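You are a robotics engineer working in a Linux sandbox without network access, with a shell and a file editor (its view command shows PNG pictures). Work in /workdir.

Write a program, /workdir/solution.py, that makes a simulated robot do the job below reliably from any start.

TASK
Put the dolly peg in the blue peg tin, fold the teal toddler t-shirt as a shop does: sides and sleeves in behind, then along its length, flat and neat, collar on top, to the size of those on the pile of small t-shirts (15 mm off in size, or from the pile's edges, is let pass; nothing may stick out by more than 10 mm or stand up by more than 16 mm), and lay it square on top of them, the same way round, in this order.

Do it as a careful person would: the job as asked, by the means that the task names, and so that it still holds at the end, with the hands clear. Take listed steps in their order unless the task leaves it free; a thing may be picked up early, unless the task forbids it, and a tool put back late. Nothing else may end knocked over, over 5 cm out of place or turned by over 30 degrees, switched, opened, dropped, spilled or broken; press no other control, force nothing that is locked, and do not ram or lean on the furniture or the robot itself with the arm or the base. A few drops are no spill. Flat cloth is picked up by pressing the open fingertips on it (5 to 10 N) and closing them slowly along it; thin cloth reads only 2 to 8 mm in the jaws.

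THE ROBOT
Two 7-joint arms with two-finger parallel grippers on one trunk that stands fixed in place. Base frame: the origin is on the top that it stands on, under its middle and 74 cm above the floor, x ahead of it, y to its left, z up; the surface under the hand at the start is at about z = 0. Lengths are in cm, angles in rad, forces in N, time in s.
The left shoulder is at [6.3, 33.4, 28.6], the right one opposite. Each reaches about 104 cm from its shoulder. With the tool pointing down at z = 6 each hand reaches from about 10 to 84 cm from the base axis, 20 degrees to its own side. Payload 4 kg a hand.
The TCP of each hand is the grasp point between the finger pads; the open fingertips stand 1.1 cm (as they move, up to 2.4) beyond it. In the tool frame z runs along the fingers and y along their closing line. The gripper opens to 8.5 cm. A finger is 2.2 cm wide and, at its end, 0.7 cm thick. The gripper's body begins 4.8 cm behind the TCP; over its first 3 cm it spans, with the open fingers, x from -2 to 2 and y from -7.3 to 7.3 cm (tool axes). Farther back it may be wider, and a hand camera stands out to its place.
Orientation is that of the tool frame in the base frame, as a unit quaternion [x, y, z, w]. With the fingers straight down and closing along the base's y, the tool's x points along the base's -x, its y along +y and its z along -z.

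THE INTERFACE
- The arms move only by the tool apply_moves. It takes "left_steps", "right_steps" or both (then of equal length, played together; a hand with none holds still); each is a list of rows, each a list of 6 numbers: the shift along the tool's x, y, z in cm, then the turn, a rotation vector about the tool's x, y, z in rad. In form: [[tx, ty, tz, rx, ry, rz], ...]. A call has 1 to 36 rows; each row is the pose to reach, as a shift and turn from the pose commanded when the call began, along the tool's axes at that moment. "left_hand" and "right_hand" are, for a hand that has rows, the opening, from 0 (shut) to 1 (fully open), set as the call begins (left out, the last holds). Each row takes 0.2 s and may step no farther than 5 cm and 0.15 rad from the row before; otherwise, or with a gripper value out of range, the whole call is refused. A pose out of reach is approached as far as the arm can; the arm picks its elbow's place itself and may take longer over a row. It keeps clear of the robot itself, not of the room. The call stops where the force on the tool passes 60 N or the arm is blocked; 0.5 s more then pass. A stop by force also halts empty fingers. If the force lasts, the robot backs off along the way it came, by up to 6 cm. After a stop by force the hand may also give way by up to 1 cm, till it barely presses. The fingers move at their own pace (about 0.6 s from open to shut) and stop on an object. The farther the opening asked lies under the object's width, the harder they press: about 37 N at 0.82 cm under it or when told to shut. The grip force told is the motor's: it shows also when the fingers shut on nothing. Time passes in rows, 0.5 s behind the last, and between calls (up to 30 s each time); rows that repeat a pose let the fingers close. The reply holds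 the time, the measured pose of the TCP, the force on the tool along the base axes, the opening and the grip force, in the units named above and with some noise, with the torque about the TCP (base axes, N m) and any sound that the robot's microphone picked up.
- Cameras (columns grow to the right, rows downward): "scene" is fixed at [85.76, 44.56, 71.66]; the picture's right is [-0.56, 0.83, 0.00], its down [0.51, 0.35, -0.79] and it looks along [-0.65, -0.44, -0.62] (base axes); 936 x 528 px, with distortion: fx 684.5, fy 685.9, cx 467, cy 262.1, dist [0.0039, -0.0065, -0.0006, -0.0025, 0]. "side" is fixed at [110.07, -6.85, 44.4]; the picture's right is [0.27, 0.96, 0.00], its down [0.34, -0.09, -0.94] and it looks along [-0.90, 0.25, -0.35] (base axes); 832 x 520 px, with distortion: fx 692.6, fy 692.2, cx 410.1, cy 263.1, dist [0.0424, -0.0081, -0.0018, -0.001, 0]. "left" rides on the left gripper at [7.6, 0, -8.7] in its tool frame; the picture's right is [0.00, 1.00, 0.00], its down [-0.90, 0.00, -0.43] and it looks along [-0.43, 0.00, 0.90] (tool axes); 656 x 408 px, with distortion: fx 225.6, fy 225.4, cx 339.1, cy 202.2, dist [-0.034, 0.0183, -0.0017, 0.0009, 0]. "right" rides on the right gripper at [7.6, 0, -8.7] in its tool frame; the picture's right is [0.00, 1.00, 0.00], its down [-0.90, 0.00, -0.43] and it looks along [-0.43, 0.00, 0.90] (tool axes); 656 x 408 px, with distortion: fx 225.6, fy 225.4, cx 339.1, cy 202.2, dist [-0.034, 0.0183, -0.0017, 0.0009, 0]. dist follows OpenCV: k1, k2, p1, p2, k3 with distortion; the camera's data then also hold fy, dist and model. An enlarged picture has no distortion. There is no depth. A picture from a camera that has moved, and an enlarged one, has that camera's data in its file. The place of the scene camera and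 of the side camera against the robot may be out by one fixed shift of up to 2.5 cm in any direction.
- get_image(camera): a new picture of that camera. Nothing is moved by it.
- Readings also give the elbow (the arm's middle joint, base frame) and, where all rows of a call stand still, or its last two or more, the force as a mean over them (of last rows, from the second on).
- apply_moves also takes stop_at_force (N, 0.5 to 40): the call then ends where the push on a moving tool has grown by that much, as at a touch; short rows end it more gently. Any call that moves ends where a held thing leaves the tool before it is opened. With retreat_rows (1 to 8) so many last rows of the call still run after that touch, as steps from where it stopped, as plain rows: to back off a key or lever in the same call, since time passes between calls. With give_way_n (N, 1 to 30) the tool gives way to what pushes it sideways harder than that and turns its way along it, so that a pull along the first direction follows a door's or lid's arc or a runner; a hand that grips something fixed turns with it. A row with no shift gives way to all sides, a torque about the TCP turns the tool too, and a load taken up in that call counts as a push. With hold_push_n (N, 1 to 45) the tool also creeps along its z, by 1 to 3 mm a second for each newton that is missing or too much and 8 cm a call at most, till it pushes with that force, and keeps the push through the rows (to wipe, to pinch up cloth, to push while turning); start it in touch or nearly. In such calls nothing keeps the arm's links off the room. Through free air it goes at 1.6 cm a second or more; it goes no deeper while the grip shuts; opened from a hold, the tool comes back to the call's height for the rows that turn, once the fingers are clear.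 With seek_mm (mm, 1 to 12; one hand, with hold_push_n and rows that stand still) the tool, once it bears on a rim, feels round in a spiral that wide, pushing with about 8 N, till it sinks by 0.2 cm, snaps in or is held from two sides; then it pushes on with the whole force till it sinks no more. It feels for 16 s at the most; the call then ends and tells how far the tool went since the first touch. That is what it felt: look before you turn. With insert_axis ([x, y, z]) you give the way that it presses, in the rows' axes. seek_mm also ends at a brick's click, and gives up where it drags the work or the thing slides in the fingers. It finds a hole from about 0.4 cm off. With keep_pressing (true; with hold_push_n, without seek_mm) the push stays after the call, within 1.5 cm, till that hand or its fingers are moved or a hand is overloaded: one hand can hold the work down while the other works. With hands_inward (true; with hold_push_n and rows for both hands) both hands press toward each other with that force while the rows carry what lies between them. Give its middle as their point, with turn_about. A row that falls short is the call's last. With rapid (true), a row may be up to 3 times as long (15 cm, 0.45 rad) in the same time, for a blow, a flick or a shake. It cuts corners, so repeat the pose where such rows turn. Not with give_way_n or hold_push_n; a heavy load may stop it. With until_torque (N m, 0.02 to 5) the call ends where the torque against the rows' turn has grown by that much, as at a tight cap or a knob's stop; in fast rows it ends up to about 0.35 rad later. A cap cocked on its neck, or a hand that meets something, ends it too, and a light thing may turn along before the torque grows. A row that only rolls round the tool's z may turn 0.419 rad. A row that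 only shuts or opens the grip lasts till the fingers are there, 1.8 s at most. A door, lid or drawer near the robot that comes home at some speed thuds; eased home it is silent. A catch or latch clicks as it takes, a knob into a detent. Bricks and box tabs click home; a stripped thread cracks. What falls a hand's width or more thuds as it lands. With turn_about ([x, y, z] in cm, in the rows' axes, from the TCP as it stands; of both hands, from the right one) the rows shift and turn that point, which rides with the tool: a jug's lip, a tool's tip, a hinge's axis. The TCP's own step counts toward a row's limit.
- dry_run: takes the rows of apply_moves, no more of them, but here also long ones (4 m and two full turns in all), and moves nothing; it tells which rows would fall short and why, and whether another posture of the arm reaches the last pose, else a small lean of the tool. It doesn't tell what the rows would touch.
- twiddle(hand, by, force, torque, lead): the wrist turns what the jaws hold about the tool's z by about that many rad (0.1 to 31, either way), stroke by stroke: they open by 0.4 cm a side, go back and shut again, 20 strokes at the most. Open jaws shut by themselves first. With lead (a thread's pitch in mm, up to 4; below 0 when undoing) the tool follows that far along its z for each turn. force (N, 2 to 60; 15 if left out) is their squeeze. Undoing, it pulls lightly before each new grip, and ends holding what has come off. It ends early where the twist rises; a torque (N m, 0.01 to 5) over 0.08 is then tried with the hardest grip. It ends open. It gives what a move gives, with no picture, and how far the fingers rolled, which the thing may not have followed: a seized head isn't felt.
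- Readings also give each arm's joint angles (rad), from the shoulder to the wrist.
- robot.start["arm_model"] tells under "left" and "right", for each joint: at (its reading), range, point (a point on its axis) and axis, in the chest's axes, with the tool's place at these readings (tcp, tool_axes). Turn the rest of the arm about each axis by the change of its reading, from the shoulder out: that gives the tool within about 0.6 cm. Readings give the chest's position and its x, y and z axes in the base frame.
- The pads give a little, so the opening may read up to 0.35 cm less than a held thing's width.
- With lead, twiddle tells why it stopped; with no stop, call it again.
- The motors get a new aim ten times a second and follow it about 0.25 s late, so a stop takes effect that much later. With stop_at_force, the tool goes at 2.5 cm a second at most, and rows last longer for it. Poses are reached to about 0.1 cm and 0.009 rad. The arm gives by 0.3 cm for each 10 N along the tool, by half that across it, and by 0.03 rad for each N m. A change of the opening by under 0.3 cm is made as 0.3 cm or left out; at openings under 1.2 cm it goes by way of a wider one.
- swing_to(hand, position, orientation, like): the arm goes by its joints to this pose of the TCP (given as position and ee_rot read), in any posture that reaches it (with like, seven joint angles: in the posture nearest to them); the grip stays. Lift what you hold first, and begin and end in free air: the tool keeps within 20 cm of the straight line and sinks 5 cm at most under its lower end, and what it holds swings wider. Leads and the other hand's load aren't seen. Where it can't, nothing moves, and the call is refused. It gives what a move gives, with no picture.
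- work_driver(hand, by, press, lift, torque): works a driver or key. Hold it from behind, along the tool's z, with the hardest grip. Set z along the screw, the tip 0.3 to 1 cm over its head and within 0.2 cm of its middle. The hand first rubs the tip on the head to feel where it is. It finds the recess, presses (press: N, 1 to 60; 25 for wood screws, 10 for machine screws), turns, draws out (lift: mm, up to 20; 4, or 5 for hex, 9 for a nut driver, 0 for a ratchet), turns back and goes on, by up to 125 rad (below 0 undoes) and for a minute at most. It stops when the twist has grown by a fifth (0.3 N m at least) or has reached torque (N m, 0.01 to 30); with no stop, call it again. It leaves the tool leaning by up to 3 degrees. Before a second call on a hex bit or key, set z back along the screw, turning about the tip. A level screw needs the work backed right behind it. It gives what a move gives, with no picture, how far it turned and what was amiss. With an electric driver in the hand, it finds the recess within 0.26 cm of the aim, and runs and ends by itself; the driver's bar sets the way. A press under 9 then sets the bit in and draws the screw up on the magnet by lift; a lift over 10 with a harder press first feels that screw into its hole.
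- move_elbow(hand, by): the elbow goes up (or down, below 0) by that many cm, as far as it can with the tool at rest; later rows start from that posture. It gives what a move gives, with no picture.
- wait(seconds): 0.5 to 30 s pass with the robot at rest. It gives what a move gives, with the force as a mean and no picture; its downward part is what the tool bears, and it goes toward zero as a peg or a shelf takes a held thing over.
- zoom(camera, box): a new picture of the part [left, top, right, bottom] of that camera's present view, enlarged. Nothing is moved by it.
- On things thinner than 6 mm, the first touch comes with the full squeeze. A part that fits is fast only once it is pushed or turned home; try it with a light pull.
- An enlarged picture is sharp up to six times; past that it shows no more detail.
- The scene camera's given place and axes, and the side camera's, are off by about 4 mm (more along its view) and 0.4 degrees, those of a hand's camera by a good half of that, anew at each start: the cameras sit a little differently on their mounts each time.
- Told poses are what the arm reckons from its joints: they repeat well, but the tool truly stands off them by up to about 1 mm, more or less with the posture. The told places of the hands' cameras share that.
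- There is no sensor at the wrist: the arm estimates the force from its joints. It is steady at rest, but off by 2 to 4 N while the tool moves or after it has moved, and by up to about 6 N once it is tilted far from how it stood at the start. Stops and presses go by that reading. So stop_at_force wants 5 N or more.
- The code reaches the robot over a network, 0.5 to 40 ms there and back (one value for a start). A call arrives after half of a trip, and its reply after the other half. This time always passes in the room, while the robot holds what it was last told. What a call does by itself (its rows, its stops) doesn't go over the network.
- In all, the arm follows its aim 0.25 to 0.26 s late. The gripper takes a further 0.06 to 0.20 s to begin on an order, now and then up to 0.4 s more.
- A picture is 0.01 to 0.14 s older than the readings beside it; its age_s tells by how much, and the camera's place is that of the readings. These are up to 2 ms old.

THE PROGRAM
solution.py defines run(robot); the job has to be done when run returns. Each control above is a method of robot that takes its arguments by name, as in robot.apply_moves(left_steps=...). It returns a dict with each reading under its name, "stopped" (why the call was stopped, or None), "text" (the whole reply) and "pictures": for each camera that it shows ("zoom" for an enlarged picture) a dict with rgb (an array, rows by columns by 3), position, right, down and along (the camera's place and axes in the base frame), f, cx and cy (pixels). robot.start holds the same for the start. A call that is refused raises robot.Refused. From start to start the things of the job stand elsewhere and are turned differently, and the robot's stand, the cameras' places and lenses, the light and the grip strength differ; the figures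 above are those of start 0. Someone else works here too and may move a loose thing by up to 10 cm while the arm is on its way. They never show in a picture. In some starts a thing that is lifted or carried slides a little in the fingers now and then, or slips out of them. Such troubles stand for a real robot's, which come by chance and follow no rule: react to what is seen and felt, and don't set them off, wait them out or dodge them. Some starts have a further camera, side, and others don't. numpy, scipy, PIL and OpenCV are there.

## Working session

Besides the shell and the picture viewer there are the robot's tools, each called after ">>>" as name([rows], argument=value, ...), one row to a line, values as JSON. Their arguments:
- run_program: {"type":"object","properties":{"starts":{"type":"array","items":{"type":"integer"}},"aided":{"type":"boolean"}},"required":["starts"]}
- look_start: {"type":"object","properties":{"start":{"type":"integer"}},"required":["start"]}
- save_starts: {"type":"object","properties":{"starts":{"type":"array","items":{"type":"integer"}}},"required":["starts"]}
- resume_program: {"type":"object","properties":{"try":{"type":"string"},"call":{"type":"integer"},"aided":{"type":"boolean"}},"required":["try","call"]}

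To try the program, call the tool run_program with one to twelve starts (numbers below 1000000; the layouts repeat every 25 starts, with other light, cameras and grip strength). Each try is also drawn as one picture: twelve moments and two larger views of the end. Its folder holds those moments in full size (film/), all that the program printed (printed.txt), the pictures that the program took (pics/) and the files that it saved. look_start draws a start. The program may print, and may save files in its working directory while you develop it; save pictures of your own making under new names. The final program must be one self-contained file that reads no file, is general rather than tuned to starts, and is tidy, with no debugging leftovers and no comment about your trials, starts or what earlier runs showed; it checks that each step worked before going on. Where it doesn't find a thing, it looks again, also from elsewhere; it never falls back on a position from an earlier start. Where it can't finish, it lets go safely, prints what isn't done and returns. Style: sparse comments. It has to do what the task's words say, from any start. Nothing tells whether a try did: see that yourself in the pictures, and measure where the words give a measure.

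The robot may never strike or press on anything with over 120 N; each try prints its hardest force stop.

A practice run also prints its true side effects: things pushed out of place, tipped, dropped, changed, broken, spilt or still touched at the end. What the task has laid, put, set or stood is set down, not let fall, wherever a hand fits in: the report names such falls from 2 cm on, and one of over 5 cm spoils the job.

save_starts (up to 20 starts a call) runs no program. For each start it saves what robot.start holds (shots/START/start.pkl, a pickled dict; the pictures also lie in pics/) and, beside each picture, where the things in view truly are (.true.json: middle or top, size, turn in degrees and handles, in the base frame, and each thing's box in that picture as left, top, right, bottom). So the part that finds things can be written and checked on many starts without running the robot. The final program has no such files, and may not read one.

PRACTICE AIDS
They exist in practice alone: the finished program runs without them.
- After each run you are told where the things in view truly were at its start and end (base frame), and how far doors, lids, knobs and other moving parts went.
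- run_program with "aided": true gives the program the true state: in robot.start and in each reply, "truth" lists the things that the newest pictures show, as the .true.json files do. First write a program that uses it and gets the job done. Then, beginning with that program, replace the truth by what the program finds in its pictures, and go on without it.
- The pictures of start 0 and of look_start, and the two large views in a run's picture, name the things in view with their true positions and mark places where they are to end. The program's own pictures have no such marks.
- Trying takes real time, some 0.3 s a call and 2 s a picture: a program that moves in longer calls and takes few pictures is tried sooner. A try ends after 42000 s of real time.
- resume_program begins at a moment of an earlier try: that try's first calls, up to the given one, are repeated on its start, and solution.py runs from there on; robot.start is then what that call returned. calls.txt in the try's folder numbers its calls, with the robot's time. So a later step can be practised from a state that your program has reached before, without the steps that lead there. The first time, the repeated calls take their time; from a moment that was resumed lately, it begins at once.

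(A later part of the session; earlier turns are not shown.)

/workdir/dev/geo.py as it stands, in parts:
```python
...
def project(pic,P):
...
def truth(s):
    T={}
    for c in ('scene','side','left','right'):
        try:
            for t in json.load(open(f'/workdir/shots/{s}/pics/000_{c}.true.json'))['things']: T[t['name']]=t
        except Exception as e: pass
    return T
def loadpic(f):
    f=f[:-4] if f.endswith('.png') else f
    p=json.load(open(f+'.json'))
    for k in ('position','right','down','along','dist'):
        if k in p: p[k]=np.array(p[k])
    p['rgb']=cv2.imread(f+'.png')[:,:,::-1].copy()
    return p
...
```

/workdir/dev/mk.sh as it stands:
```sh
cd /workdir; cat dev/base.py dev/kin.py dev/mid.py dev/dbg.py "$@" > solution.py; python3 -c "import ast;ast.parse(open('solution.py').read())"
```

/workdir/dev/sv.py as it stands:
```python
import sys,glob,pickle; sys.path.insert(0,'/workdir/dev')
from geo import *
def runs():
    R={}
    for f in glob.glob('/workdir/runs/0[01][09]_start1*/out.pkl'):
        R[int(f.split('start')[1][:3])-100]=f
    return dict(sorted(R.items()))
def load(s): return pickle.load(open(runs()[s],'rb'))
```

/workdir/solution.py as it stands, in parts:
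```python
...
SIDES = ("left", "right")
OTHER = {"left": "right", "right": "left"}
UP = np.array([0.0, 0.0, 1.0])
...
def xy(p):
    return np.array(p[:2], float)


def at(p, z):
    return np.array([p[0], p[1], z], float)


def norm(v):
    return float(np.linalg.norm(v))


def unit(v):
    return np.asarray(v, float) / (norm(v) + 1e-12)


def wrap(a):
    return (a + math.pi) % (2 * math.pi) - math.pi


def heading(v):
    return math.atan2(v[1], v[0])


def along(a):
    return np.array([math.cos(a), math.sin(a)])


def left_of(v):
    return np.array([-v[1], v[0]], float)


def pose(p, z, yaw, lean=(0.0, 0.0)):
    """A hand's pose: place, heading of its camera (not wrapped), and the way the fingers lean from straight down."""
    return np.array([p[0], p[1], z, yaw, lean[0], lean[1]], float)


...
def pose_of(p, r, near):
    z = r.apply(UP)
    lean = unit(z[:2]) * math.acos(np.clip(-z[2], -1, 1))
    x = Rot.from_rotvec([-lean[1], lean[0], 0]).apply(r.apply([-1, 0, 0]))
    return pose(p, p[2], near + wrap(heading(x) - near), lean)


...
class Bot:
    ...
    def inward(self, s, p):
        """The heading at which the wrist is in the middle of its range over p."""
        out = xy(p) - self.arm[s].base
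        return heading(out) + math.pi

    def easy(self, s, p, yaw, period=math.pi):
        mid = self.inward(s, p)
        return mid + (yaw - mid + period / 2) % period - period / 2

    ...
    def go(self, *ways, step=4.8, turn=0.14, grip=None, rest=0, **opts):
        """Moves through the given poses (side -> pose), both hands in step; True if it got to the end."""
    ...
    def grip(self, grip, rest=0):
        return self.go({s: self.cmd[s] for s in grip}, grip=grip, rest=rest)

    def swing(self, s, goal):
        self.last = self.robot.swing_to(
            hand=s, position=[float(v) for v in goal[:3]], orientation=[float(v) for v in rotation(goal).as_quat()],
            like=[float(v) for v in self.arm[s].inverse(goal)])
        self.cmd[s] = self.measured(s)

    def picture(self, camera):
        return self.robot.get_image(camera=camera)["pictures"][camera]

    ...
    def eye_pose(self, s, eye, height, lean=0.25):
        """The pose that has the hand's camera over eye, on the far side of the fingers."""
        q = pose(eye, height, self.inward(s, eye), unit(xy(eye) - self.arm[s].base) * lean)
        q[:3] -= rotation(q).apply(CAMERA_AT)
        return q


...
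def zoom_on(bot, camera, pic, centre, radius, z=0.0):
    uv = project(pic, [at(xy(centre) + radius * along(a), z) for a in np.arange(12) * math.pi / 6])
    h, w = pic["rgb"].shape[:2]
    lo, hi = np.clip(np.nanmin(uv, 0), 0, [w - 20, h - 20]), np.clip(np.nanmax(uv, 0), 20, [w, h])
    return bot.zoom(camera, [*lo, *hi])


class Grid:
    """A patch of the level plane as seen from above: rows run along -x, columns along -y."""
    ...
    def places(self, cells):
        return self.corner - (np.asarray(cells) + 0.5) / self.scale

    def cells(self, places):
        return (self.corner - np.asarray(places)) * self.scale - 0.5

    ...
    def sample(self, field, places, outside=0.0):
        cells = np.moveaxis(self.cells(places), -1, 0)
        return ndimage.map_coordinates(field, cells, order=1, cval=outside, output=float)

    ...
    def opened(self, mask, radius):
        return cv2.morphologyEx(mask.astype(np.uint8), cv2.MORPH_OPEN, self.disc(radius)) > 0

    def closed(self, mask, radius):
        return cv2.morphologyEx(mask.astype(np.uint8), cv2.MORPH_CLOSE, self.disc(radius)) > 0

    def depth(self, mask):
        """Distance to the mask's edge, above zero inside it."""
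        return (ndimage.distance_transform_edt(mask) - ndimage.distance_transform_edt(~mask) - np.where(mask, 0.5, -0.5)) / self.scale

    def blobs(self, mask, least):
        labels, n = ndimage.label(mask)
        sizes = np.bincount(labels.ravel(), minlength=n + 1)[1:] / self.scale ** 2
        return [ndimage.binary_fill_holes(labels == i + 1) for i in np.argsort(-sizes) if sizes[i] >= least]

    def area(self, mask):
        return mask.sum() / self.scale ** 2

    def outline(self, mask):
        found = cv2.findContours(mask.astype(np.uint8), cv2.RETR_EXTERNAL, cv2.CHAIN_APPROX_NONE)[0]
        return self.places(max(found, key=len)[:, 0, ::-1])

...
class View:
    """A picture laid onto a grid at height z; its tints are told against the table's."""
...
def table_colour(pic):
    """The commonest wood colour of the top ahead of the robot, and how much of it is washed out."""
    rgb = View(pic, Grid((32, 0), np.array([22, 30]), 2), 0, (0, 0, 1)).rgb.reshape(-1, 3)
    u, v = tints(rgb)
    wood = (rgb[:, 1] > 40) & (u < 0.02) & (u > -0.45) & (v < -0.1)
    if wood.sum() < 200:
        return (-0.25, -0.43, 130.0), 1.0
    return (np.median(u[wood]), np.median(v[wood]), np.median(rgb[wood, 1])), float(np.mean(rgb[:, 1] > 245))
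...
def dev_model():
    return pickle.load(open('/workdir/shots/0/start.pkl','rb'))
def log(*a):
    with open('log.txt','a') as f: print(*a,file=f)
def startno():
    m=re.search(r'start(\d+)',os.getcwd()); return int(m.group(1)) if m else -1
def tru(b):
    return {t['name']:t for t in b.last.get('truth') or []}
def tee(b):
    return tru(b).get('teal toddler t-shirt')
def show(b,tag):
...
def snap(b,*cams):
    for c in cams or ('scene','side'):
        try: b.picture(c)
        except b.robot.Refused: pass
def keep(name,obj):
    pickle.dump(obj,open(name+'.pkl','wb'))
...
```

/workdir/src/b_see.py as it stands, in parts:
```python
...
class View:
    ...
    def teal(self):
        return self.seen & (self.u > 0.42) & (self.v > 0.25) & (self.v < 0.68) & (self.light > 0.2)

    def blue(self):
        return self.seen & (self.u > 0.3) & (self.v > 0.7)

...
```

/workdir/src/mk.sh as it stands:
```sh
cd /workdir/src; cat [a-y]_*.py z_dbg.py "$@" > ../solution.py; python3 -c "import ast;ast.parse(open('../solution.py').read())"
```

View /workdir/v/s.jpg

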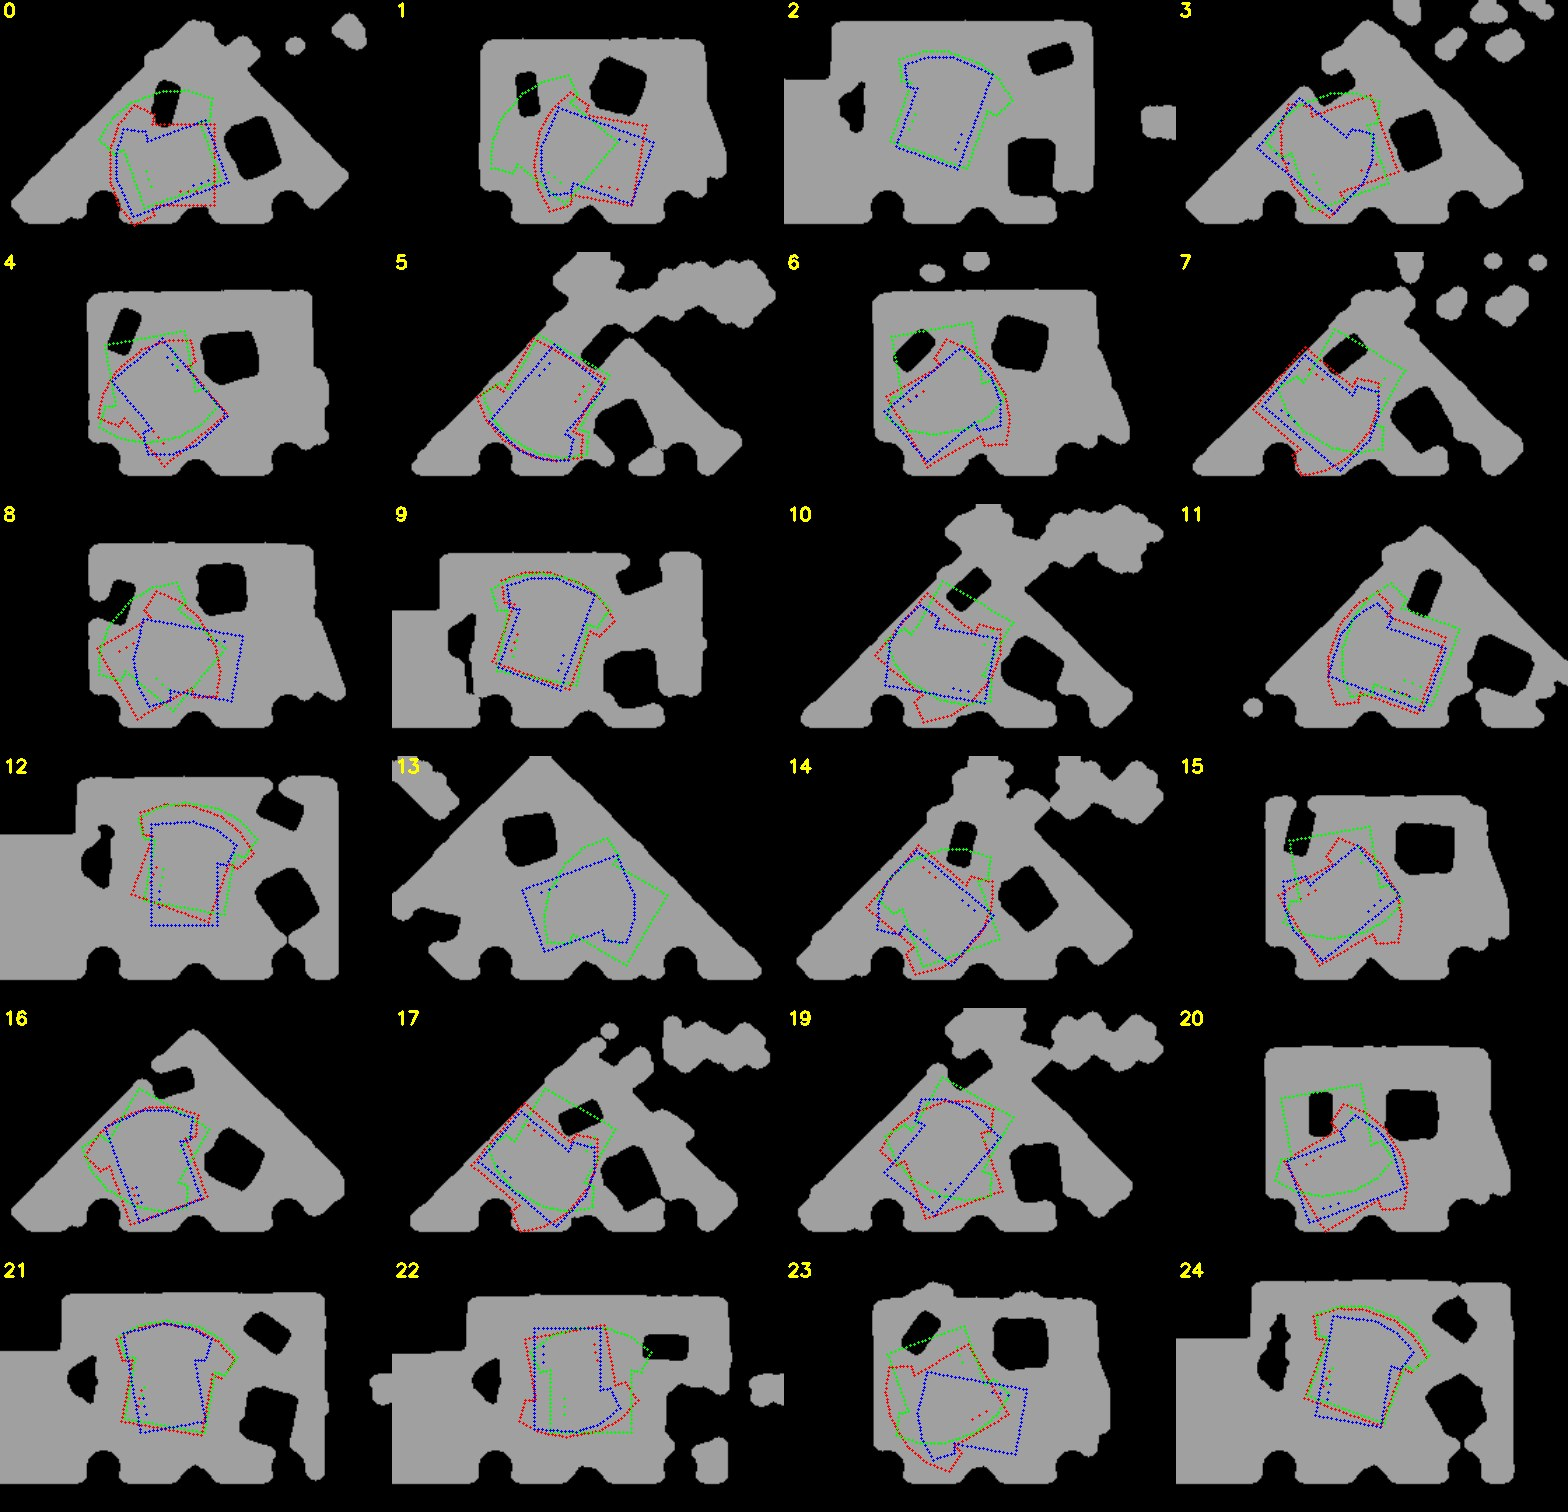

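```bash
cd /workdir; cat > src/c_tmp.py <<'E'


UPPER, FORE, HAND, SHOULDER_Z = 42.1, 31.4, 31.2, 28.6


def fingers_way(lean):
    a = np.linalg.norm(lean, axis=-1, keepdims=True)
    return np.concatenate([lean * np.sinc(a / math.pi), -np.cos(a)], -1)


def limbs(base, tcp, lean):
    """Shoulder, elbow, wrist of an arm with its elbow up, and how far its joints are from their ends."""
    way = fingers_way(lean)
    wrist = tcp - HAND * way
    shoulder = np.broadcast_to(at(base, SHOULDER_Z), wrist.shape)
    span = wrist - shoulder
    d = np.linalg.norm(span, axis=-1, keepdims=True)
    ahead = span / d
    rise = UP - ahead * ahead[..., 2:]
    rise /= np.linalg.norm(rise, axis=-1, keepdims=True) + 1e-9
    cos = np.clip((UPPER ** 2 + d * d - FORE ** 2) / (2 * UPPER * d), -1, 1)
    elbow = shoulder + UPPER * (cos * ahead + np.sqrt(1 - cos * cos) * rise)
    fore = wrist - elbow
    bend = np.arccos(np.clip((fore * way).sum(-1) / np.linalg.norm(fore, axis=-1), -1, 1))
    spare = np.minimum(np.minimum(d[..., 0] - 25.5, 70.5 - d[..., 0]), (1.92 - bend) * 30)
    return shoulder, elbow, wrist, spare


def reachable(bot, s, q):
    out = unit(xy(q) - bot.arm[s].base)
    ts = np.array(sorted(np.arange(-0.9, 1.3, 0.02), key=abs))
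    leans = q[4:] + ts[:, None] * out
    spare = limbs(bot.arm[s].base, q[:3], leans)[3]
    i = np.argmax(spare >= 0) if spare.max() >= 0 else spare.argmax()
    return np.r_[q[:4], leans[i]]


def travel(bot, *ways, **opts):
    now, fine = {s: bot.cmd[s] for s in ways[0]}, []
    for way in ways:
        n = max(1, math.ceil(max(norm(way[s][:3] - now[s][:3]) for s in now) / 14.2))
        fine += [{s: reachable(bot, s, now[s] + (way[s] - now[s]) * (i + 1) / n) for s in now} for i in range(n)]
        now = way
    return bot.go(*fine, **opts)


HALF = [(14.5, 0), (14.5, 22.3), (18, 21.5), (21.5, 28.5), (14.5, 34), (6, 37), (0, 36)]
SHIRT = np.array(HALF + [(-a, b) for a, b in HALF[-2::-1]]) - [0, 18.5]


def dense(polygon, step=1.0):
    return np.vstack([np.linspace(a, b, int(norm(b - a) / step) + 1, endpoint=False) for a, b in zip(polygon, np.roll(polygon, -1, 0))])


def placed(shape, centre, angle):
    """Points given as (across, along) in the base frame; across counts to the left of the heading."""
    e = along(angle)
    shape = np.asarray(shape, float)
    return centre + shape[..., :1] * left_of(e) + shape[..., 1:] * e


class Cloth:
    def __init__(self, view):
        self.view, self.grid = view, view.grid
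        g = self.grid
        teal = g.opened(view.teal(), 0.15)
        self.mask = g.blobs(g.closed(teal, 0.3), 30)[0]
        self.area = g.area(self.mask)
        self.edge = g.outline(self.mask)
        self.middle = g.places(ndimage.center_of_mass(self.mask))
        self.depth = g.depth(self.mask)
        self.print_area = g.area((self.depth > 1.5) & ~teal & (view.light > 0.6))

    def extreme(self, way, near=None, within=5.0):
        edge = self.edge if near is None else self.edge[np.linalg.norm(self.edge - near, axis=1) < within]
        if not len(edge):
            edge = self.edge[[np.linalg.norm(self.edge - near, axis=1).argmin()]]
        reach = edge @ way
        return edge[reach > reach.max() - 0.15].mean(0)

    def fit(self, shape):
        rim = dense(shape)
        miss = lambda x: self.grid.sample(self.depth, placed(rim, x[:2], x[2]), -9)
        cost = lambda x: np.minimum(np.abs(miss(x)), 2.5).mean()
        seeds = sorted(([*(self.middle - placed(rim.mean(0), 0, a)), a] for a in np.radians(np.arange(0, 360, 10))), key=cost)
        fits = [optimize.least_squares(miss, x, loss="cauchy", f_scale=0.6, x_scale=[1, 1, 0.05], diff_step=None, max_nfev=25).x for x in seeds[:8]]
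        best = min(fits, key=cost)
        return best[:2], best[2], cost(best)
E
cat > src/e7.py <<'E'
STARTS=[2+25*i for i in range(12)]
VAR=[dict(cl=c,op=o,pitch=p,ins=0.0) for c in('par','perp') for o in(2.0,3.0) for p in(0,0.6)]+[
     dict(cl='perp',op=3.0,pitch=0,ins=-1.0),dict(cl='perp',op=4.0,pitch=0,ins=-1.3),dict(cl='par',op=3.0,pitch=0.6,ins=-0.6),dict(cl='par',op=3.0,pitch=0.9,ins=0)]
N=[0]
def scan(b,c,tag,half=30,z=0.4):
    s=b.eye; o=OTHER[s]
    park=np.array([42,48 if o=='left' else -48.])
    b.go({h:pose(b.cmd[h],max(b.cmd[h][2],10),b.cmd[h][3],b.cmd[h][4:]) for h in SIDES})
    travel(b,{s:b.eye_pose(s,xy(c)+unit(xy(c)-b.arm[s].base)*2,56,0.25),o:pose(park,28,b.inward(o,park))},grip={s:8.5})
    show(b,'look '+tag)
    pic=b.picture(s); col=table_colour(pic)[0]
    zp=zoom_on(b,s,pic,c,half-3)
    cl=Cloth(View(zp,Grid(c,half,8),z,col))
    N[0]+=1; keep(f'v{N[0]}_{tag}',dict(pic=pic,zoom=zp,col=col,c=c,tee=tee(b)))
    g=Grid(c,27,14); im=View(zp,g,z,col).rgb[:,:,::-1].astype(np.uint8).copy()
    for x in range(-50,100,5):
        for y in range(-50,100,5):
            r,q=g.cells([x,y]).astype(int); cv2.circle(im,(q,r),1,(255,255,255),-1)
            cv2.putText(im,str(y),(q-6,40),0,.45,(0,0,0),1); cv2.putText(im,str(x),(4,r+4),0,.45,(0,0,0),1)
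    cv2.imwrite(f'top{N[0]}_{tag}.jpg',im)
    log('area',round(cl.area),'print',round(cl.print_area),tee(b) and tee(b)['corners'])
    return cl
def pinch(b,grips,opening,z=2.45):
    """grips: side -> pose at z=0"""
    up=lambda q,h: np.r_[q[:2],h,q[3:]]
    travel(b,{s:up(q,12) for s,q in grips.items()},{s:up(q,z+1.5) for s,q in grips.items()},grip={s:opening for s in grips})
    dz={s:-0.9*norm(q[4:])**2*0 for s,q in grips.items()}
    b.go({s:reachable(b,s,up(q,z+dz[s])) for s,q in grips.items()},step=0.8); show(b,'press')
    b.grip({s:0 for s in grips}); show(b,'shut')
def release(b,sides,opening=2.5):
    b.grip({s:opening for s in sides}); show(b,'open')
def assign(b,p,q):
    left=np.dot(p-q,[0,1])>0
    return ('left','right') if left else ('right','left')
def yaws(b,s,p0,closing,turn,ends):
    """camera heading for closing direction, such that after the turn it's still mid-range"""
    opts=[b.easy(s,p0,heading(closing)+k*math.pi/2,2*math.pi) for k in (1,-1)]
    return min(opts,key=lambda y:max([abs(y-b.inward(s,p0))]+[abs(y+turn-b.inward(s,p)) for p in ends]))
def carry(b,pts,closings,ends,way,depth,opening,tag,pitch=0.0,inside=None,stretch=None):
    """pts/ends: side->xy; lay moving along way"""
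    sides=list(pts)
    turn=wrap(heading(ends['left']-ends['right'])-math.pi/2)-wrap(heading(pts['left']-pts['right'])-math.pi/2) if len(sides)==2 else 0
    starts={s:ends[s]-way*(depth+2) for s in sides}
    y={s:yaws(b,s,pts[s],closings[s],turn,[ends[s],starts[s]]) for s in sides}
    pinch(b,{s:pose(pts[s],0,y[s]) for s in sides},opening)
    snap(b,*sides)
    top=depth+4
    ways=[]
    if len(sides)==2:
        m0,m1=sum(pts.values())/2,sum(starts.values())/2
        d0,d1=pts['left']-pts['right'],ends['left']-ends['right']
        for t,h in ((0,0.3),(0.33,0.7),(0.66,1),(1,1)):
            d=along(heading(d0)+turn*t)*(norm(d0)+(norm(d1)-norm(d0))*h)/2
            m=m0+(m1-m0)*t
            ways.append({s:pose(m+d*(1 if s=='left' else -1),top*h,y[s]+turn*t) for s in sides})
    else:
        s=sides[0]
        ways=[{s:pose(pts[s],top*.7,y[s])},{s:pose(starts[s],top,y[s])}]
    travel(b,*ways,rest=2); show(b,'hang')
    snap(b,'scene','side',*sides)
    Y={s:y[s]+turn for s in sides}
    travel(b,{s:pose(ends[s]-way*4,5.5,Y[s],-way*pitch) for s in sides},{s:pose(ends[s],2.8,Y[s],-way*pitch) for s in sides}); show(b,'laid')
    release(b,sides)
def corner_pinch(V,corner,t,n):
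    if V['cl']=='par': return corner+t*(V['op']/2+0.7)+n*(0.7+V['ins']),t
    return corner+t*1.2+n*(V['op']/2+0.4+V['ins']),n
def side_points(cl,V,c,a,k):
    e=along(a); w=left_of(e)*k
    H=cl.extreme(unit(w-e),placed([14.5*k,-18.5],c,a),6)
    S=cl.extreme(unit(w+0.5*e),placed([21.5*k,10],c,a),7)
    t=unit(-e-0.45*w); n=unit(-w+0.45*e)
    return corner_pinch(V,H,e,-w),corner_pinch(V,S,t,n),H,S
def fold(b,pts,closings,ends,opening,pitch,z0=2.45,z1=3.0,arc=0.55):
    sides=list(pts)
    y={s:yaws(b,s,pts[s],closings[s],0,[ends[s]]) for s in sides}
    way={s:unit(ends[s]-pts[s]) for s in sides}
    pinch(b,{s:pose(pts[s],0,y[s]) for s in sides},opening,z0)
    snap(b,*sides)
    ways=[]
    for th in np.linspace(0,math.pi,10)[1:]:
        f=(1-math.cos(th))/2
        ways.append({s:pose(pts[s]+(ends[s]-pts[s])*f,2.7+(z1-2.7)*f+math.sin(th)*(0.8+arc*norm(ends[s]-pts[s])/2),y[s],-way[s]*pitch*th/math.pi) for s in sides})
    travel(b,*ways,step=3); show(b,'folded')
    snap(b,*sides)
    release(b,sides,opening)
def run(robot):
    b=Bot(robot); V=VAR[STARTS.index(startno())]; log(V)
    T=dict(tru(b)); t=tee(b)
    for s,k in (('left',1),('right',-1)): b.swing(s,b.eye_pose(s,(38,26*k),58,0.3))
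    b.eye=min(SIDES[::-1],key=lambda s:round(table_colour(b.picture(s))[1],1))
    T.update(tru(b)); t=tee(b) or t
    C=np.array([43,10.]); E=math.radians(225)
    cl=scan(b,xy(t['centre']),'start',20,1.0); t=tee(b)
    c=xy(t['centre']); n=unit(xy(t['neck'])-c); m=left_of(n)
    carry(b,{'right':c-8.3*n+5.5*m},{'right':along(heading(n)+math.radians(60))},{'right':np.array([42,-10.])},np.array([0,-1.]),42,3,'kite')
    cl=scan(b,C,'kite')
    A,B=cl.extreme(np.array([0,-1.])),cl.extreme(np.array([0,1.])); u=unit(B-A); L=norm(B-A)-3
    carry(b,{'right':A+1.5*u,'left':B-1.5*u},{s:left_of(u) for s in SIDES},{'right':np.array([33,10-L/2]),'left':np.array([33,10+L/2])},np.array([-1.,0]),28,3,'diag')
    cl=scan(b,C,'diag')
    S=cl.extreme(np.array([1.,0])); ends=[cl.extreme(unit([-0.5,k])) for k in(1,-1)]; H=min(ends,key=lambda p:norm(p-S))
    log('S',S,'H',H,norm(S-H))
    ps,ph=S+1.4*unit(cl.middle-S),H+1.4*unit(cl.middle-H); sep=max(norm(ps-ph),26)
    hs,hh=assign(b,ps,ph)
    def ends_for(k,sep,hs,hh,ph=(13.5,-17),ps=(20,9)):
        eh,es=placed([ph[0]*k,ph[1]],C,E),placed([ps[0]*k,ps[1]],C,E)
        es=eh+unit(es-eh)*sep
        if hs=='left': eh,es=2*C-eh,2*C-es
        return {hh:eh,hs:es},left_of(along(E))*k*(-1 if hs=='left' else 1)
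    chir=lambda h,s,mid: np.sign(np.dot(left_of(s-h),h-mid))
    k=chir(ph,ps,cl.middle)
    if VAR.index(V)%4 in(1,2): k=-k
    ends,way=ends_for(k,sep,hs,hh)
    carry(b,{hs:ps,hh:ph},{hs:left_of(unit(cl.middle-S)),hh:left_of(unit(cl.middle-H))},ends,way,41,3,'side1')
    lead=way
    for i in range(3):
        cl=scan(b,C,f'side{i+1}')
        c,a,cost=cl.fit(SHIRT); log('fit',c.round(1),round(math.degrees(a)),round(cost,2))
        front=cl.print_area>8
        if i>=1 and not front and (cost<0.8 or i==2): break
        if i==2: return
        k=-np.sign(np.dot(lead,left_of(along(a))))
        (ph,ch),(ps,cs),H,S=side_points(cl,V,c,a,k); log('H',H.round(1),'S',S.round(1),round(norm(H-S),1))
        hs,hh=assign(b,ps,ph)
        ends,lead=ends_for(-k if front else k,max(norm(ps-ph),24)+0.3,hs,hh)
        carry(b,{hs:ps,hh:ph},{hs:cs,hh:ch},ends,lead,41,V['op'],'side',pitch=V['pitch'] if front else 0)
    k=np.sign(np.dot(lead,left_of(along(a))))
    for k in (k,-k):
        e=along(a); w=left_of(e)*k
        (ph,ch),(ps,cs),H,S=side_points(cl,V,c,a,k); log('H',H.round(1),'S',S.round(1),'c',c.round(2),'a',a,'k',k)
        hs,hh=assign(b,ps,ph)
        mirror=lambda p,f:p-2*(np.dot(p-c,w)-f)*w
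        fold(b,{hs:ps,hh:ph},{hs:cs,hh:ch},{hs:mirror(ps,9),hh:mirror(ph,8.8)},V['op'],V['pitch'])
        cl=scan(b,C,'fold')
        for bb in (-16,-8,0,8,13):
            sel=cl.edge[np.abs((cl.edge-c)@e-bb)<.3]; log('  at',bb,np.round([((sel-c)@w).min(),((sel-c)@w).max()],1) if len(sel) else None)
    e=along(a); w=left_of(e); top=cl.extreme(e)@e; hem=np.median([cl.extreme(-e,placed([x,-18.5],c,a),2.5)@e for x in(-6,0,6)]); log('length',top-hem)
    pts={};cls={};ends={}
    P=[cl.extreme(unit(w*k-e)) for k in(1,-1)]; hands=assign(b,*P)
    for s,p,k in zip(hands,P,(1,-1)):
        pts[s],cls[s]=corner_pinch(dict(V,op=3.0),p,-w*k,e)
        ends[s]=pts[s]+2*(top-19.3-pts[s]@e)*e
    fold(b,pts,cls,ends,3.0,V['pitch'],2.55,3.6,0.5)
    cl=scan(b,cl.middle+8*e,'packet',20,1.0)
    top=cl.extreme(e)@e; bot_=cl.extreme(-e)@e; mid=(cl.extreme(w)@w+cl.extreme(-w)@w)/2; log('packet',top-bot_,cl.extreme(w)@w-cl.extreme(-w)@w)
    pile=T['folded red t-shirt']; d=along(math.radians(pile['yaw']+90)); R=xy(pile['centre'])
    R=np.array([48,12.]); d=np.array([1.,0])
    P=[(top-4.2)*e+(mid+7.3*k)*w for k in(1,-1)]; hands=assign(b,*P)
    pts=dict(zip(hands,P)); ends={s:R+d*6+left_of(d)*7.5*(1 if s=='left' else -1) for s in SIDES}
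    carry(b,pts,{s:e if V['cl']=='perp' else w for s in SIDES},ends,d,16,V['op']+1,'pile',pitch=V['pitch'])
    cl=scan(b,R,'end',20,1.0); snap(b)
E
sh src/mk.sh e7.py; python3 - <<'E'
import sys; sys.path.insert(0,'/workdir'); sys.path.insert(0,'/workdir/dev')
from solution import *
from geo import loadpic
m=dev_model()['arm_model']['left']; print(norm(np.array(m['tcp'])-m['point'][5]),norm(np.array(m['point'][3])-m['point'][1]),norm(np.array(m['point'][3])-m['point'][5]))
p=loadpic('/workdir/runs/008_start43/pics/062_right'); col=table_colour(p); print(col)
z=loadpic('/workdir/runs/008_start43/pics/063_zoom')
import time; t=time.time()
v=View(z,Grid((43,12),30,8),.4,col[0]); cl=Cloth(v); print(cl.area,cl.print_area,cl.fit(SHIRT),time.time()-t)
print(np.percentile(v.u[cl.depth>1],[1,50,99]),np.percentile(v.v[cl.depth>1],[1,50,99]),np.percentile(v.light[cl.depth>1],[1,50,99]))
import sv
for s in sv.runs():
    o=sv.load(s); r=[]
    for k in('a_left','a_right'):
        col,w=table_colour(o[k]); c=o['truth']['teal toddler t-shirt']['centre']; v=View(o[k],Grid(c,4,3),2,col); m=v.light>.3
        c=o['truth']['blue peg tin']['centre']; v2=View(o[k],Grid(c,2,3),2,col)
        r+=[np.round([np.median(v.u[m]),np.median(v.v[m]),np.median(v2.u),np.median(v2.v)],2)]
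    print(s,*r)
E
```

```text
30.950027463638865 42.08785216662879 31.44175090544418
((np.float32(-0.2271316), np.float32(-0.42288733), np.float32(151.5)), 0.0)
967.5625 0.0 (array([39.72486619, 12.17625112]), np.float64(3.0914248294220097), np.float64(0.9438494284265959)) 0.09885787963867188
[0.60257263 0.62539339 0.64633575] [0.4307433  0.44311857 0.45492886] [0.88404196 1.13706839 1.21391887]
0 [0.61 0.45 0.4  0.71] [0.63 0.46 0.44 0.77]
1 [0.59 0.43 0.38 0.65] [0.62 0.46 0.48 0.8 ]
2 [0.66 0.48 0.53 0.79] [0.64 0.47 0.38 0.7 ]
3 [0.63 0.46 0.4  0.65] [0.65 0.47 0.45 0.75]
4 [0.62 0.44 0.4  0.67] [0.64 0.46 0.51 0.81]
5 [0.6  0.43 0.45 0.74] [0.65 0.47 0.35 0.71]
6 [0.57 0.42 0.36 0.67] [0.63 0.46 0.52 0.85]
7 [0.26 0.38 0.41 0.7 ] [0.65 0.47 0.38 0.74]
8 [0.58 0.41 0.35 0.66] [0.63 0.48 0.53 0.87]
9 [0.64 0.47 0.49 0.78] [0.64 0.47 0.39 0.72]
10 [0.38 0.4  0.43 0.71] [0.66 0.49 0.39 0.75]
11 [0.6  0.45 0.46 0.72] [0.63 0.48 0.4  0.7 ]
12 [0.65 0.48 0.5  0.8 ] [0.62 0.46 0.36 0.69]
13 [0.61 0.44 0.15 0.32] [0.63 0.47 0.55 0.83]
14 [0.62 0.44 0.43 0.69] [0.65 0.46 0.39 0.69]
15 [0.61 0.42 0.4  0.68] [0.02 0.17 0.22 0.47]
16 [0.61 0.44 0.4  0.69] [0.64 0.47 0.44 0.76]
17 [0.61 0.44 0.47 0.75] [0.66 0.48 0.42 0.76]
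19 [0.61 0.45 0.42 0.7 ] [0.65 0.48 0.43 0.75]
20 [0.62 0.42 0.4  0.64] [0.64 0.45 0.51 0.8 ]
21 [0.64 0.49 0.54 0.82] [0.65 0.47 0.37 0.71]
22 [0.65 0.47 0.48 0.75] [0.63 0.45 0.37 0.66]
23 [0.59 0.43 0.41 0.66] [0.62 0.45 0.49 0.8 ]
24 [0.69 0.49 0.53 0.82] [0.65 0.47 0.33 0.69]
```

```bash
cd /workdir; python3 - <<'E'
import re
p='src/b_see.py'; s=open(p).read()
s=s.replace("return self.seen & (self.u > 0.42) & (self.v > 0.25) & (self.v < 0.68) & (self.light > 0.2)","return self.seen & (self.u > 0.34) & (self.v > 0.45 * self.u) & (self.v < 1.05 * self.u) & (self.light > 0.15)")
s=s.replace("return self.seen & (self.u > 0.3) & (self.v > 0.7)","return self.seen & (self.u > 0.25) & (self.v > 0.57) & (self.v > 1.2 * self.u)")
open(p,'w').write(s)
p='src/c_tmp.py'; s=open(p).read(); s=s.replace("31.4, 31.2, 28.6","31.4, 31.0, 28.6"); open(p,'w').write(s)
E
cat > dev/mock.py <<'E'
import sys,os,pickle,copy; sys.path.insert(0,'/workdir'); sys.path.insert(0,'/workdir/dev')
import numpy as np,cv2,math
from scipy.spatial.transform import Rotation as Rot
import solution as S
from geo import truth
class Mock:
    class Refused(Exception): pass
    def __init__(s,n,polys):
        s.start=pickle.load(open(f'/workdir/shots/{n%25}/start.pkl','rb')); s.start['truth']=list(truth(n%25).values())
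        s.st=dict(s.start); s.polys=polys; s.st['text']=''; s.st['stopped']=None
        s.base={h:np.array(s.start['arm_model'][h]['point'][0][:2]) for h in S.SIDES}; s.ncall=0; s.trace=[]
    def rep(s,**k): s.ncall+=1; return dict(s.st,**k)
    def setp(s,h,p,r):
        s.st[h+'_position']=[float(v) for v in p]; s.st[h+'_ee_rot']=list(r.as_quat())
        inw=S.heading(np.array(p[:2])-s.base[h])+math.pi
        prev=s.st[h+'_joint angles'][6]
        q=S.pose_of(p,r,inw-prev); q7=inw-q[3]
        s.st[h+'_joint angles']=[0]*6+[q7]
        sp=S.limbs(s.base[h],q[:3],q[4:])[3]
        if abs(q7)>3.0 or sp<-3: print('  LIMIT',s.ncall,h,q.round(2),round(q7,2),sp.round(1))
    def swing_to(s,hand,position,orientation,like):
        s.st[hand+'_joint angles']=list(like); s.setp(hand,position,Rot.from_quat(orientation)); s.st['time']+=7; return s.rep()
    def apply_moves(s,**k):
        n=0
        for h in S.SIDES:
            if h+'_steps' in k:
                rows=np.array(k[h+'_steps']); assert 1<=len(rows)<=36 and (n==0 or n==len(rows)); n=len(rows)
                p0,r0=np.array(s.st[h+'_position']),Rot.from_quat(s.st[h+'_ee_rot']); prev=np.zeros(6)
                for r in rows:
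                    a=(Rot.from_rotvec(prev[3:]).inv()*Rot.from_rotvec(r[3:])).magnitude()
                    assert np.linalg.norm(r[:3]-prev[:3])<=5 and a<=.15,(prev,r,a); prev=r
                    s.setp(h,p0+r0.apply(r[:3]),r0*Rot.from_rotvec(r[3:]))
                if h+'_hand' in k: s.st[h+'_width']=max(.3,k[h+'_hand']*8.5); s.st[h+'_gripper_force']=30 if k[h+'_hand']<.05 else 0
            else: assert h+'_hand' not in k
        s.st['time']=round(s.st['time']+.2*n+.5,2); return s.rep()
    def dry_run(s,**k): return s.rep(text='all rows are reached')
    def cam(s,c):
        h=c if c in S.SIDES else 'left'
        p,r=np.array(s.st[h+'_position']),Rot.from_quat(s.st[h+'_ee_rot'])
        return dict(position=p+r.apply(S.CAMERA_AT),right=r.apply([0,1,0]),down=r.apply(S.unit([-.9,0,-.43])),along=r.apply(S.unit([-.43,0,.9])),f=225.6,cx=339.1,cy=202.2)
    def draw(s,pic):
        im=np.zeros((408,656,3),np.uint8); im[:]=(200,158,104)
        for poly,z,col in s.polys(s):
            uv=S.project(pic,np.c_[poly,np.full(len(poly),z)])
            if np.isfinite(uv).all(): cv2.fillPoly(im,[np.clip(uv*8,-1e6,1e6).astype(np.int32)],col,cv2.LINE_AA,3)
        pic['rgb']=im; return pic
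    def get_image(s,camera): return s.rep(pictures={camera:s.draw(s.cam(camera))})
    def zoom(s,camera,box):
        p=s.cam(camera); k=min(656/(box[2]-box[0]),408/(box[3]-box[1]))
        p.update(f=p['f']*k,cx=328+(p['cx']-(box[0]+box[2])/2)*k,cy=204+(p['cy']-(box[1]+box[3])/2)*k)
        return s.rep(pictures={'zoom':s.draw(p)})
TEAL=(115,170,175)
E
cat > /tmp/a.py <<'E'
import sys,os; sys.path.insert(0,'/workdir/dev')
from mock import *
for n in (2,27,52,177,277):
    d=f'/tmp/m/000_start{n}'; os.makedirs(d,exist_ok=True); os.chdir(d); os.system('rm -f *'); S.N[0]=0
    def polys(m):
        k=S.N[0]
        if k==1: return [(np.array([[42,-11],[50,10],[42,32],[33,8]]),.4,TEAL)]
        if k==2: return [(np.array([[33,-11],[60,17],[33,32]]),.4,TEAL)]
        sh=S.SHIRT.copy()
        if k>=6: sh[:,0]=sh[:,0].clip(-9,9)
        if k>=7: sh[:,1]=sh[:,1].clip(-1,30)
        return [(S.placed(sh,np.array([43,10.]),math.radians(225)),.4,TEAL)]
    m=Mock(n,polys); S.run(m); print(n,m.st['time'],m.ncall)
os.system("grep -v tee log.txt | cut -c1-110")
E
sh src/mk.sh e7.py; python3 /tmp/a.py
```

```text
{'cl': 'par', 'op': 3.0, 'pitch': 0.9, 'ins': 0}
[    5r  17.0s] look start  | l [42.0, 48.0, 28.0] w8.5 g0.1 F[0.0, 0.0, 0.0] | r [35.6, -2.7, 45.7] w8.5 g0 F
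        
area 737 print 0 [[36.7, 11.7, 0.5], [26.4, -5.3, 1.4], [40.7, -11.4, 2.3], [47.8, -3.8, 0.3]]
[    5r  21.2s] press  | l [42.0, 48.0, 28.0] w8.5 g0.1 F[0.0, 0.0, 0.0] | r [33.6, 8.6, 2.4] w3.0 g0 F[0.0, 0
        
[    5r  21.9s] shut  | l [42.0, 48.0, 28.0] w8.5 g0.1 F[0.0, 0.0, 0.0] | r [33.6, 8.6, 2.4] w0.3 g30 F[0.0, 0
        
[    5r  26.4s] hang  | l [42.0, 48.0, 28.0] w8.5 g0.1 F[0.0, 0.0, 0.0] | r [42.0, 34.0, 46.0] w0.3 g30 F[0.0,
        
[    5r  30.3s] laid  | l [42.0, 48.0, 28.0] w8.5 g0.1 F[0.0, 0.0, 0.0] | r [42.0, -10.0, 2.8] w0.3 g30 F[0.0,
        
[    5r  31.0s] open  | l [42.0, 48.0, 28.0] w8.5 g0.1 F[0.0, 0.0, 0.0] | r [42.0, -10.0, 2.8] w2.5 g0 F[0.0, 
        
[    5r  34.8s] look kite  | l [42.0, 48.0, 28.0] w8.5 g0.1 F[0.0, 0.0, 0.0] | r [40.9, 7.6, 45.7] w8.5 g0 F[0
        
area 370 print 0 [[36.7, 11.7, 0.5], [26.4, -5.3, 1.4], [40.7, -11.4, 2.3], [47.8, -3.8, 0.3]]
[    5r  39.6s] press  | l [42.0, 30.1, 2.4] w3.0 g0 F[0.0, 0.0, 0.0] | r [41.9, -9.2, 2.4] w3.0 g0 F[0.0, 0.0
        
[    5r  40.3s] shut  | l [42.0, 30.1, 2.4] w0.3 g30 F[0.0, 0.0, 0.0] | r [41.9, -9.2, 2.4] w0.3 g30 F[0.0, 0.
        
[    5r  43.4s] hang  | l [63.0, 29.7, 32.0] w0.3 g30 F[0.0, 0.0, 0.0] | r [63.0, -9.7, 32.0] w0.3 g30 F[0.0, 
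        
[    5r  46.1s] laid  | l [33.0, 29.7, 2.8] w0.3 g30 F[0.0, 0.0, 0.0] | r [33.0, -9.7, 2.8] w0.3 g30 F[0.0, 0.
        
[    5r  46.8s] open  | l [33.0, 29.7, 2.8] w2.5 g0 F[0.0, 0.0, 0.0] | r [33.0, -9.7, 2.8] w2.5 g0 F[0.0, 0.0,
        
[    5r  51.2s] look diag  | l [42.0, 48.0, 28.0] w2.5 g0 F[0.0, 0.0, 0.0] | r [40.9, 7.6, 45.7] w8.5 g0 F[0.0
        
area 583 print 0 [[36.7, 11.7, 0.5], [26.4, -5.3, 1.4], [40.7, -11.4, 2.3], [47.8, -3.8, 0.3]]
S [59.7625 16.9375] H [33.1875     31.77083333] 30.434493634325147
[    5r  57.2s] press  | l [33.8, 30.5, 2.4] w3.0 g0 F[0.0, 0.0, 0.0] | r [58.4, 16.6, 2.4] w3.0 g0 F[0.0, 0.0
        
[    5r  57.9s] shut  | l [33.8, 30.5, 2.4] w0.3 g30 F[0.0, 0.0, 0.0] | r [58.4, 16.6, 2.4] w0.3 g30 F[0.0, 0.
        
[    5r  62.8s] hang  | l [34.2, 42.9, 45.0] w0.3 g30 F[0.0, 0.0, 0.0] | r [19.6, 18.6, 45.0] w0.3 g30 F[0.0, 
        
[    5r  66.1s] laid  | l [64.6, 12.5, 2.8] w0.3 g30 F[0.0, 0.0, 0.0] | r [50.0, -11.8, 2.8] w0.3 g30 F[0.0, 0
        
[    5r  66.8s] open  | l [64.6, 12.5, 2.8] w2.5 g0 F[0.0, 0.0, 0.0] | r [50.0, -11.8, 2.8] w2.5 g0 F[0.0, 0.0
        
[    5r  70.6s] look side1  | l [42.0, 48.0, 28.0] w2.5 g0 F[0.0, 0.0, 0.0] | r [40.9, 7.6, 45.7] w8.5 g0 F[0.
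        
area 1157 print 0 [[36.7, 11.7, 0.5], [26.4, -5.3, 1.4], [40.7, -11.4, 2.3], [47.8, -3.8, 0.3]]
fit [43. 10.] 225 0.05
H [45.8 33.1] S [20.8 17.9] 29.2
[    5r  74.2s] press  | l [44.8, 31.1, 2.4] w3.0 g0 F[0.0, 0.0, 0.0] | r [23.1, 18.1, 2.4] w3.0 g0 F[0.0, 0.0
        
[    5r  74.9s] shut  | l [44.8, 31.1, 2.4] w0.3 g30 F[0.0, 0.0, 0.0] | r [23.1, 18.1, 2.4] w0.3 g30 F[0.0, 0.
        
[    5r  79.6s] hang  | l [75.9, 1.2, 45.0] w0.3 g30 F[0.0, 0.0, 0.0] | r [54.0, -12.0, 45.0] w0.3 g30 F[0.0, 
        
[    5r  82.9s] laid  | l [45.5, 31.6, 2.8] w0.3 g30 F[0.0, 0.0, 0.0] | r [23.6, 18.4, 2.8] w0.3 g30 F[0.0, 0.
        
[    5r  83.6s] open  | l [45.5, 31.6, 2.8] w2.5 g0 F[0.0, 0.0, 0.0] | r [23.6, 18.4, 2.8] w2.5 g0 F[0.0, 0.0,
        
[    5r  86.8s] look side2  | l [42.0, 48.0, 28.0] w2.5 g0 F[0.0, 0.0, 0.0] | r [40.9, 7.6, 45.7] w8.5 g0 F[0.
        
area 1157 print 0 [[36.7, 11.7, 0.5], [26.4, -5.3, 1.4], [40.7, -11.4, 2.3], [47.8, -3.8, 0.3]]
fit [43. 10.] 225 0.05
H [45.8 33.1] S [20.8 17.9] c [42.99  9.99] a 3.927165899142611 k -1.0
[    6r  90.4s] press  | l [44.8, 31.1, 2.5] w3.0 g0 F[0.0, 0.0, 0.0] | r [23.1, 18.1, 2.4] w3.0 g0 F[0.0, 0.0
        
[    6r  91.1s] shut  | l [44.8, 31.1, 2.5] w0.3 g30 F[0.0, 0.0, 0.0] | r [23.1, 18.1, 2.4] w0.3 g30 F[0.0, 0.
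        
[    6r  94.4s] folded  | l [51.6, 24.2, 3.0] w0.3 g30 F[0.0, 0.0, 0.0] | r [38.3, 2.9, 3.0] w0.3 g30 F[0.0, 0
        
[    6r  95.1s] open  | l [51.6, 24.2, 3.0] w3.0 g0 F[0.0, 0.0, 0.0] | r [38.3, 2.9, 3.0] w3.0 g0 F[0.0, 0.0, 
        
[    6r  98.9s] look fold  | l [42.0, 48.0, 28.0] w3.0 g0 F[0.0, 0.0, 0.0] | r [40.9, 7.6, 45.7] w8.5 g0 F[0.0
        
area 1157 print 0 [[36.7, 11.7, 0.5], [26.4, -5.3, 1.4], [40.7, -11.4, 2.3], [47.8, -3.8, 0.3]]
  at -16 [-14.5  14.5]
  at -8 [-14.5  14.5]
  at 0 [-14.5  14.5]
  at 8 [-20.6  20.7]
  at 13 [-17.9  17.9]
H [66.1 12.8] S [ 50.9 -12.2] c [42.99  9.99] a 3.927165899142611 k 1.0
[    6r 103.1s] press  | l [64.1, 11.8, 2.4] w3.0 g0 F[0.0, 0.0, 0.0] | r [51.1, -9.9, 2.5] w3.0 g0 F[0.0, 0.0
        
[    6r 103.8s] shut  | l [64.1, 11.8, 2.4] w0.3 g30 F[0.0, 0.0, 0.0] | r [51.1, -9.9, 2.5] w0.3 g30 F[0.0, 0.
        
[    6r 107.1s] folded  | l [57.2, 18.6, 3.0] w0.3 g30 F[0.0, 0.0, 0.0] | r [35.9, 5.3, 3.0] w0.3 g30 F[0.0, 0
        
[    6r 107.8s] open  | l [57.2, 18.6, 3.0] w3.0 g0 F[0.0, 0.0, 0.0] | r [35.9, 5.3, 3.0] w3.0 g0 F[0.0, 0.0, 
        
[    6r 111.6s] look fold  | l [42.0, 48.0, 28.0] w3.0 g0 F[0.0, 0.0, 0.0] | r [40.9, 7.6, 45.7] w8.5 g0 F[0.0
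        
area 657 print 0 [[36.7, 11.7, 0.5], [26.4, -5.3, 1.4], [40.7, -11.4, 2.3], [47.8, -3.8, 0.3]]
  at -16 [-9.  9.]
  at -8 [-9.  9.]
  at 0 [-9.  9.]
  at 8 [-9.  9.]
  at 13 [-9.  9.]
length 36.89827642901426
[    6r 115.2s] press  | l [50.8, 27.2, 2.6] w3.0 g0 F[0.0, 0.0, 0.0] | r [60.2, 17.8, 2.5] w3.0 g0 F[0.0, 0.0
        
[    6r 115.9s] shut  | l [50.8, 27.2, 2.6] w0.3 g30 F[0.0, 0.0, 0.0] | r [60.2, 17.8, 2.5] w0.3 g30 F[0.0, 0.
        
[    6r 120.0s] folded  | l [27.1, 3.5, 3.6] w0.3 g30 F[0.0, 0.0, 0.0] | r [36.4, -6.0, 3.6] w0.3 g30 F[0.0, 0
        
[    6r 120.7s] open  | l [27.1, 3.5, 3.6] w3.0 g0 F[0.0, 0.0, 0.0] | r [36.4, -6.0, 3.6] w3.0 g0 F[0.0, 0.0, 
        
[    6r 124.5s] look packet  | l [42.0, 48.0, 28.0] w3.0 g0 F[0.0, 0.0, 0.0] | r [35.6, 2.2, 45.7] w8.5 g0 F[0
        
area 330 print 0 [[36.7, 11.7, 0.5], [26.4, -5.3, 1.4], [40.7, -11.4, 2.3], [47.8, -3.8, 0.3]]
packet 19.124211874889877 17.762425135130364
[    6r 128.7s] press  | l [27.9, 5.3, 2.5] w4.0 g0 F[0.0, 0.0, 0.0] | r [38.2, -5.1, 2.5] w4.0 g0 F[0.0, 0.0,
        
[    6r 129.4s] shut  | l [27.9, 5.3, 2.5] w0.3 g30 F[0.0, 0.0, 0.0] | r [38.2, -5.1, 2.5] w0.3 g30 F[0.0, 0.0
        
[    6r 132.1s] hang  | l [36.0, 19.5, 20.0] w0.3 g30 F[0.0, 0.0, 0.0] | r [36.0, 4.5, 20.0] w0.3 g30 F[0.0, 0
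        
[    6r 134.4s] laid  | l [54.0, 19.5, 2.8] w0.3 g30 F[0.0, 0.0, 0.0] | r [54.0, 4.5, 2.8] w0.3 g30 F[0.0, 0.0
        
[    6r 135.1s] open  | l [54.0, 19.5, 2.8] w2.5 g0 F[0.0, 0.0, 0.0] | r [54.0, 4.5, 2.8] w2.5 g0 F[0.0, 0.0, 
        
[    6r 138.3s] look end  | l [42.0, 48.0, 28.0] w2.5 g0 F[0.0, 0.0, 0.0] | r [45.8, 9.7, 45.7] w8.5 g0 F[0.0,
        
area 217 print 0 [[36.7, 11.7, 0.5], [26.4, -5.3, 1.4], [40.7, -11.4, 2.3], [47.8, -3.8, 0.3]]
2 137.5 127
27 139.3 127
52 138.7 127
177 140.7 127
277 138.3 127
```

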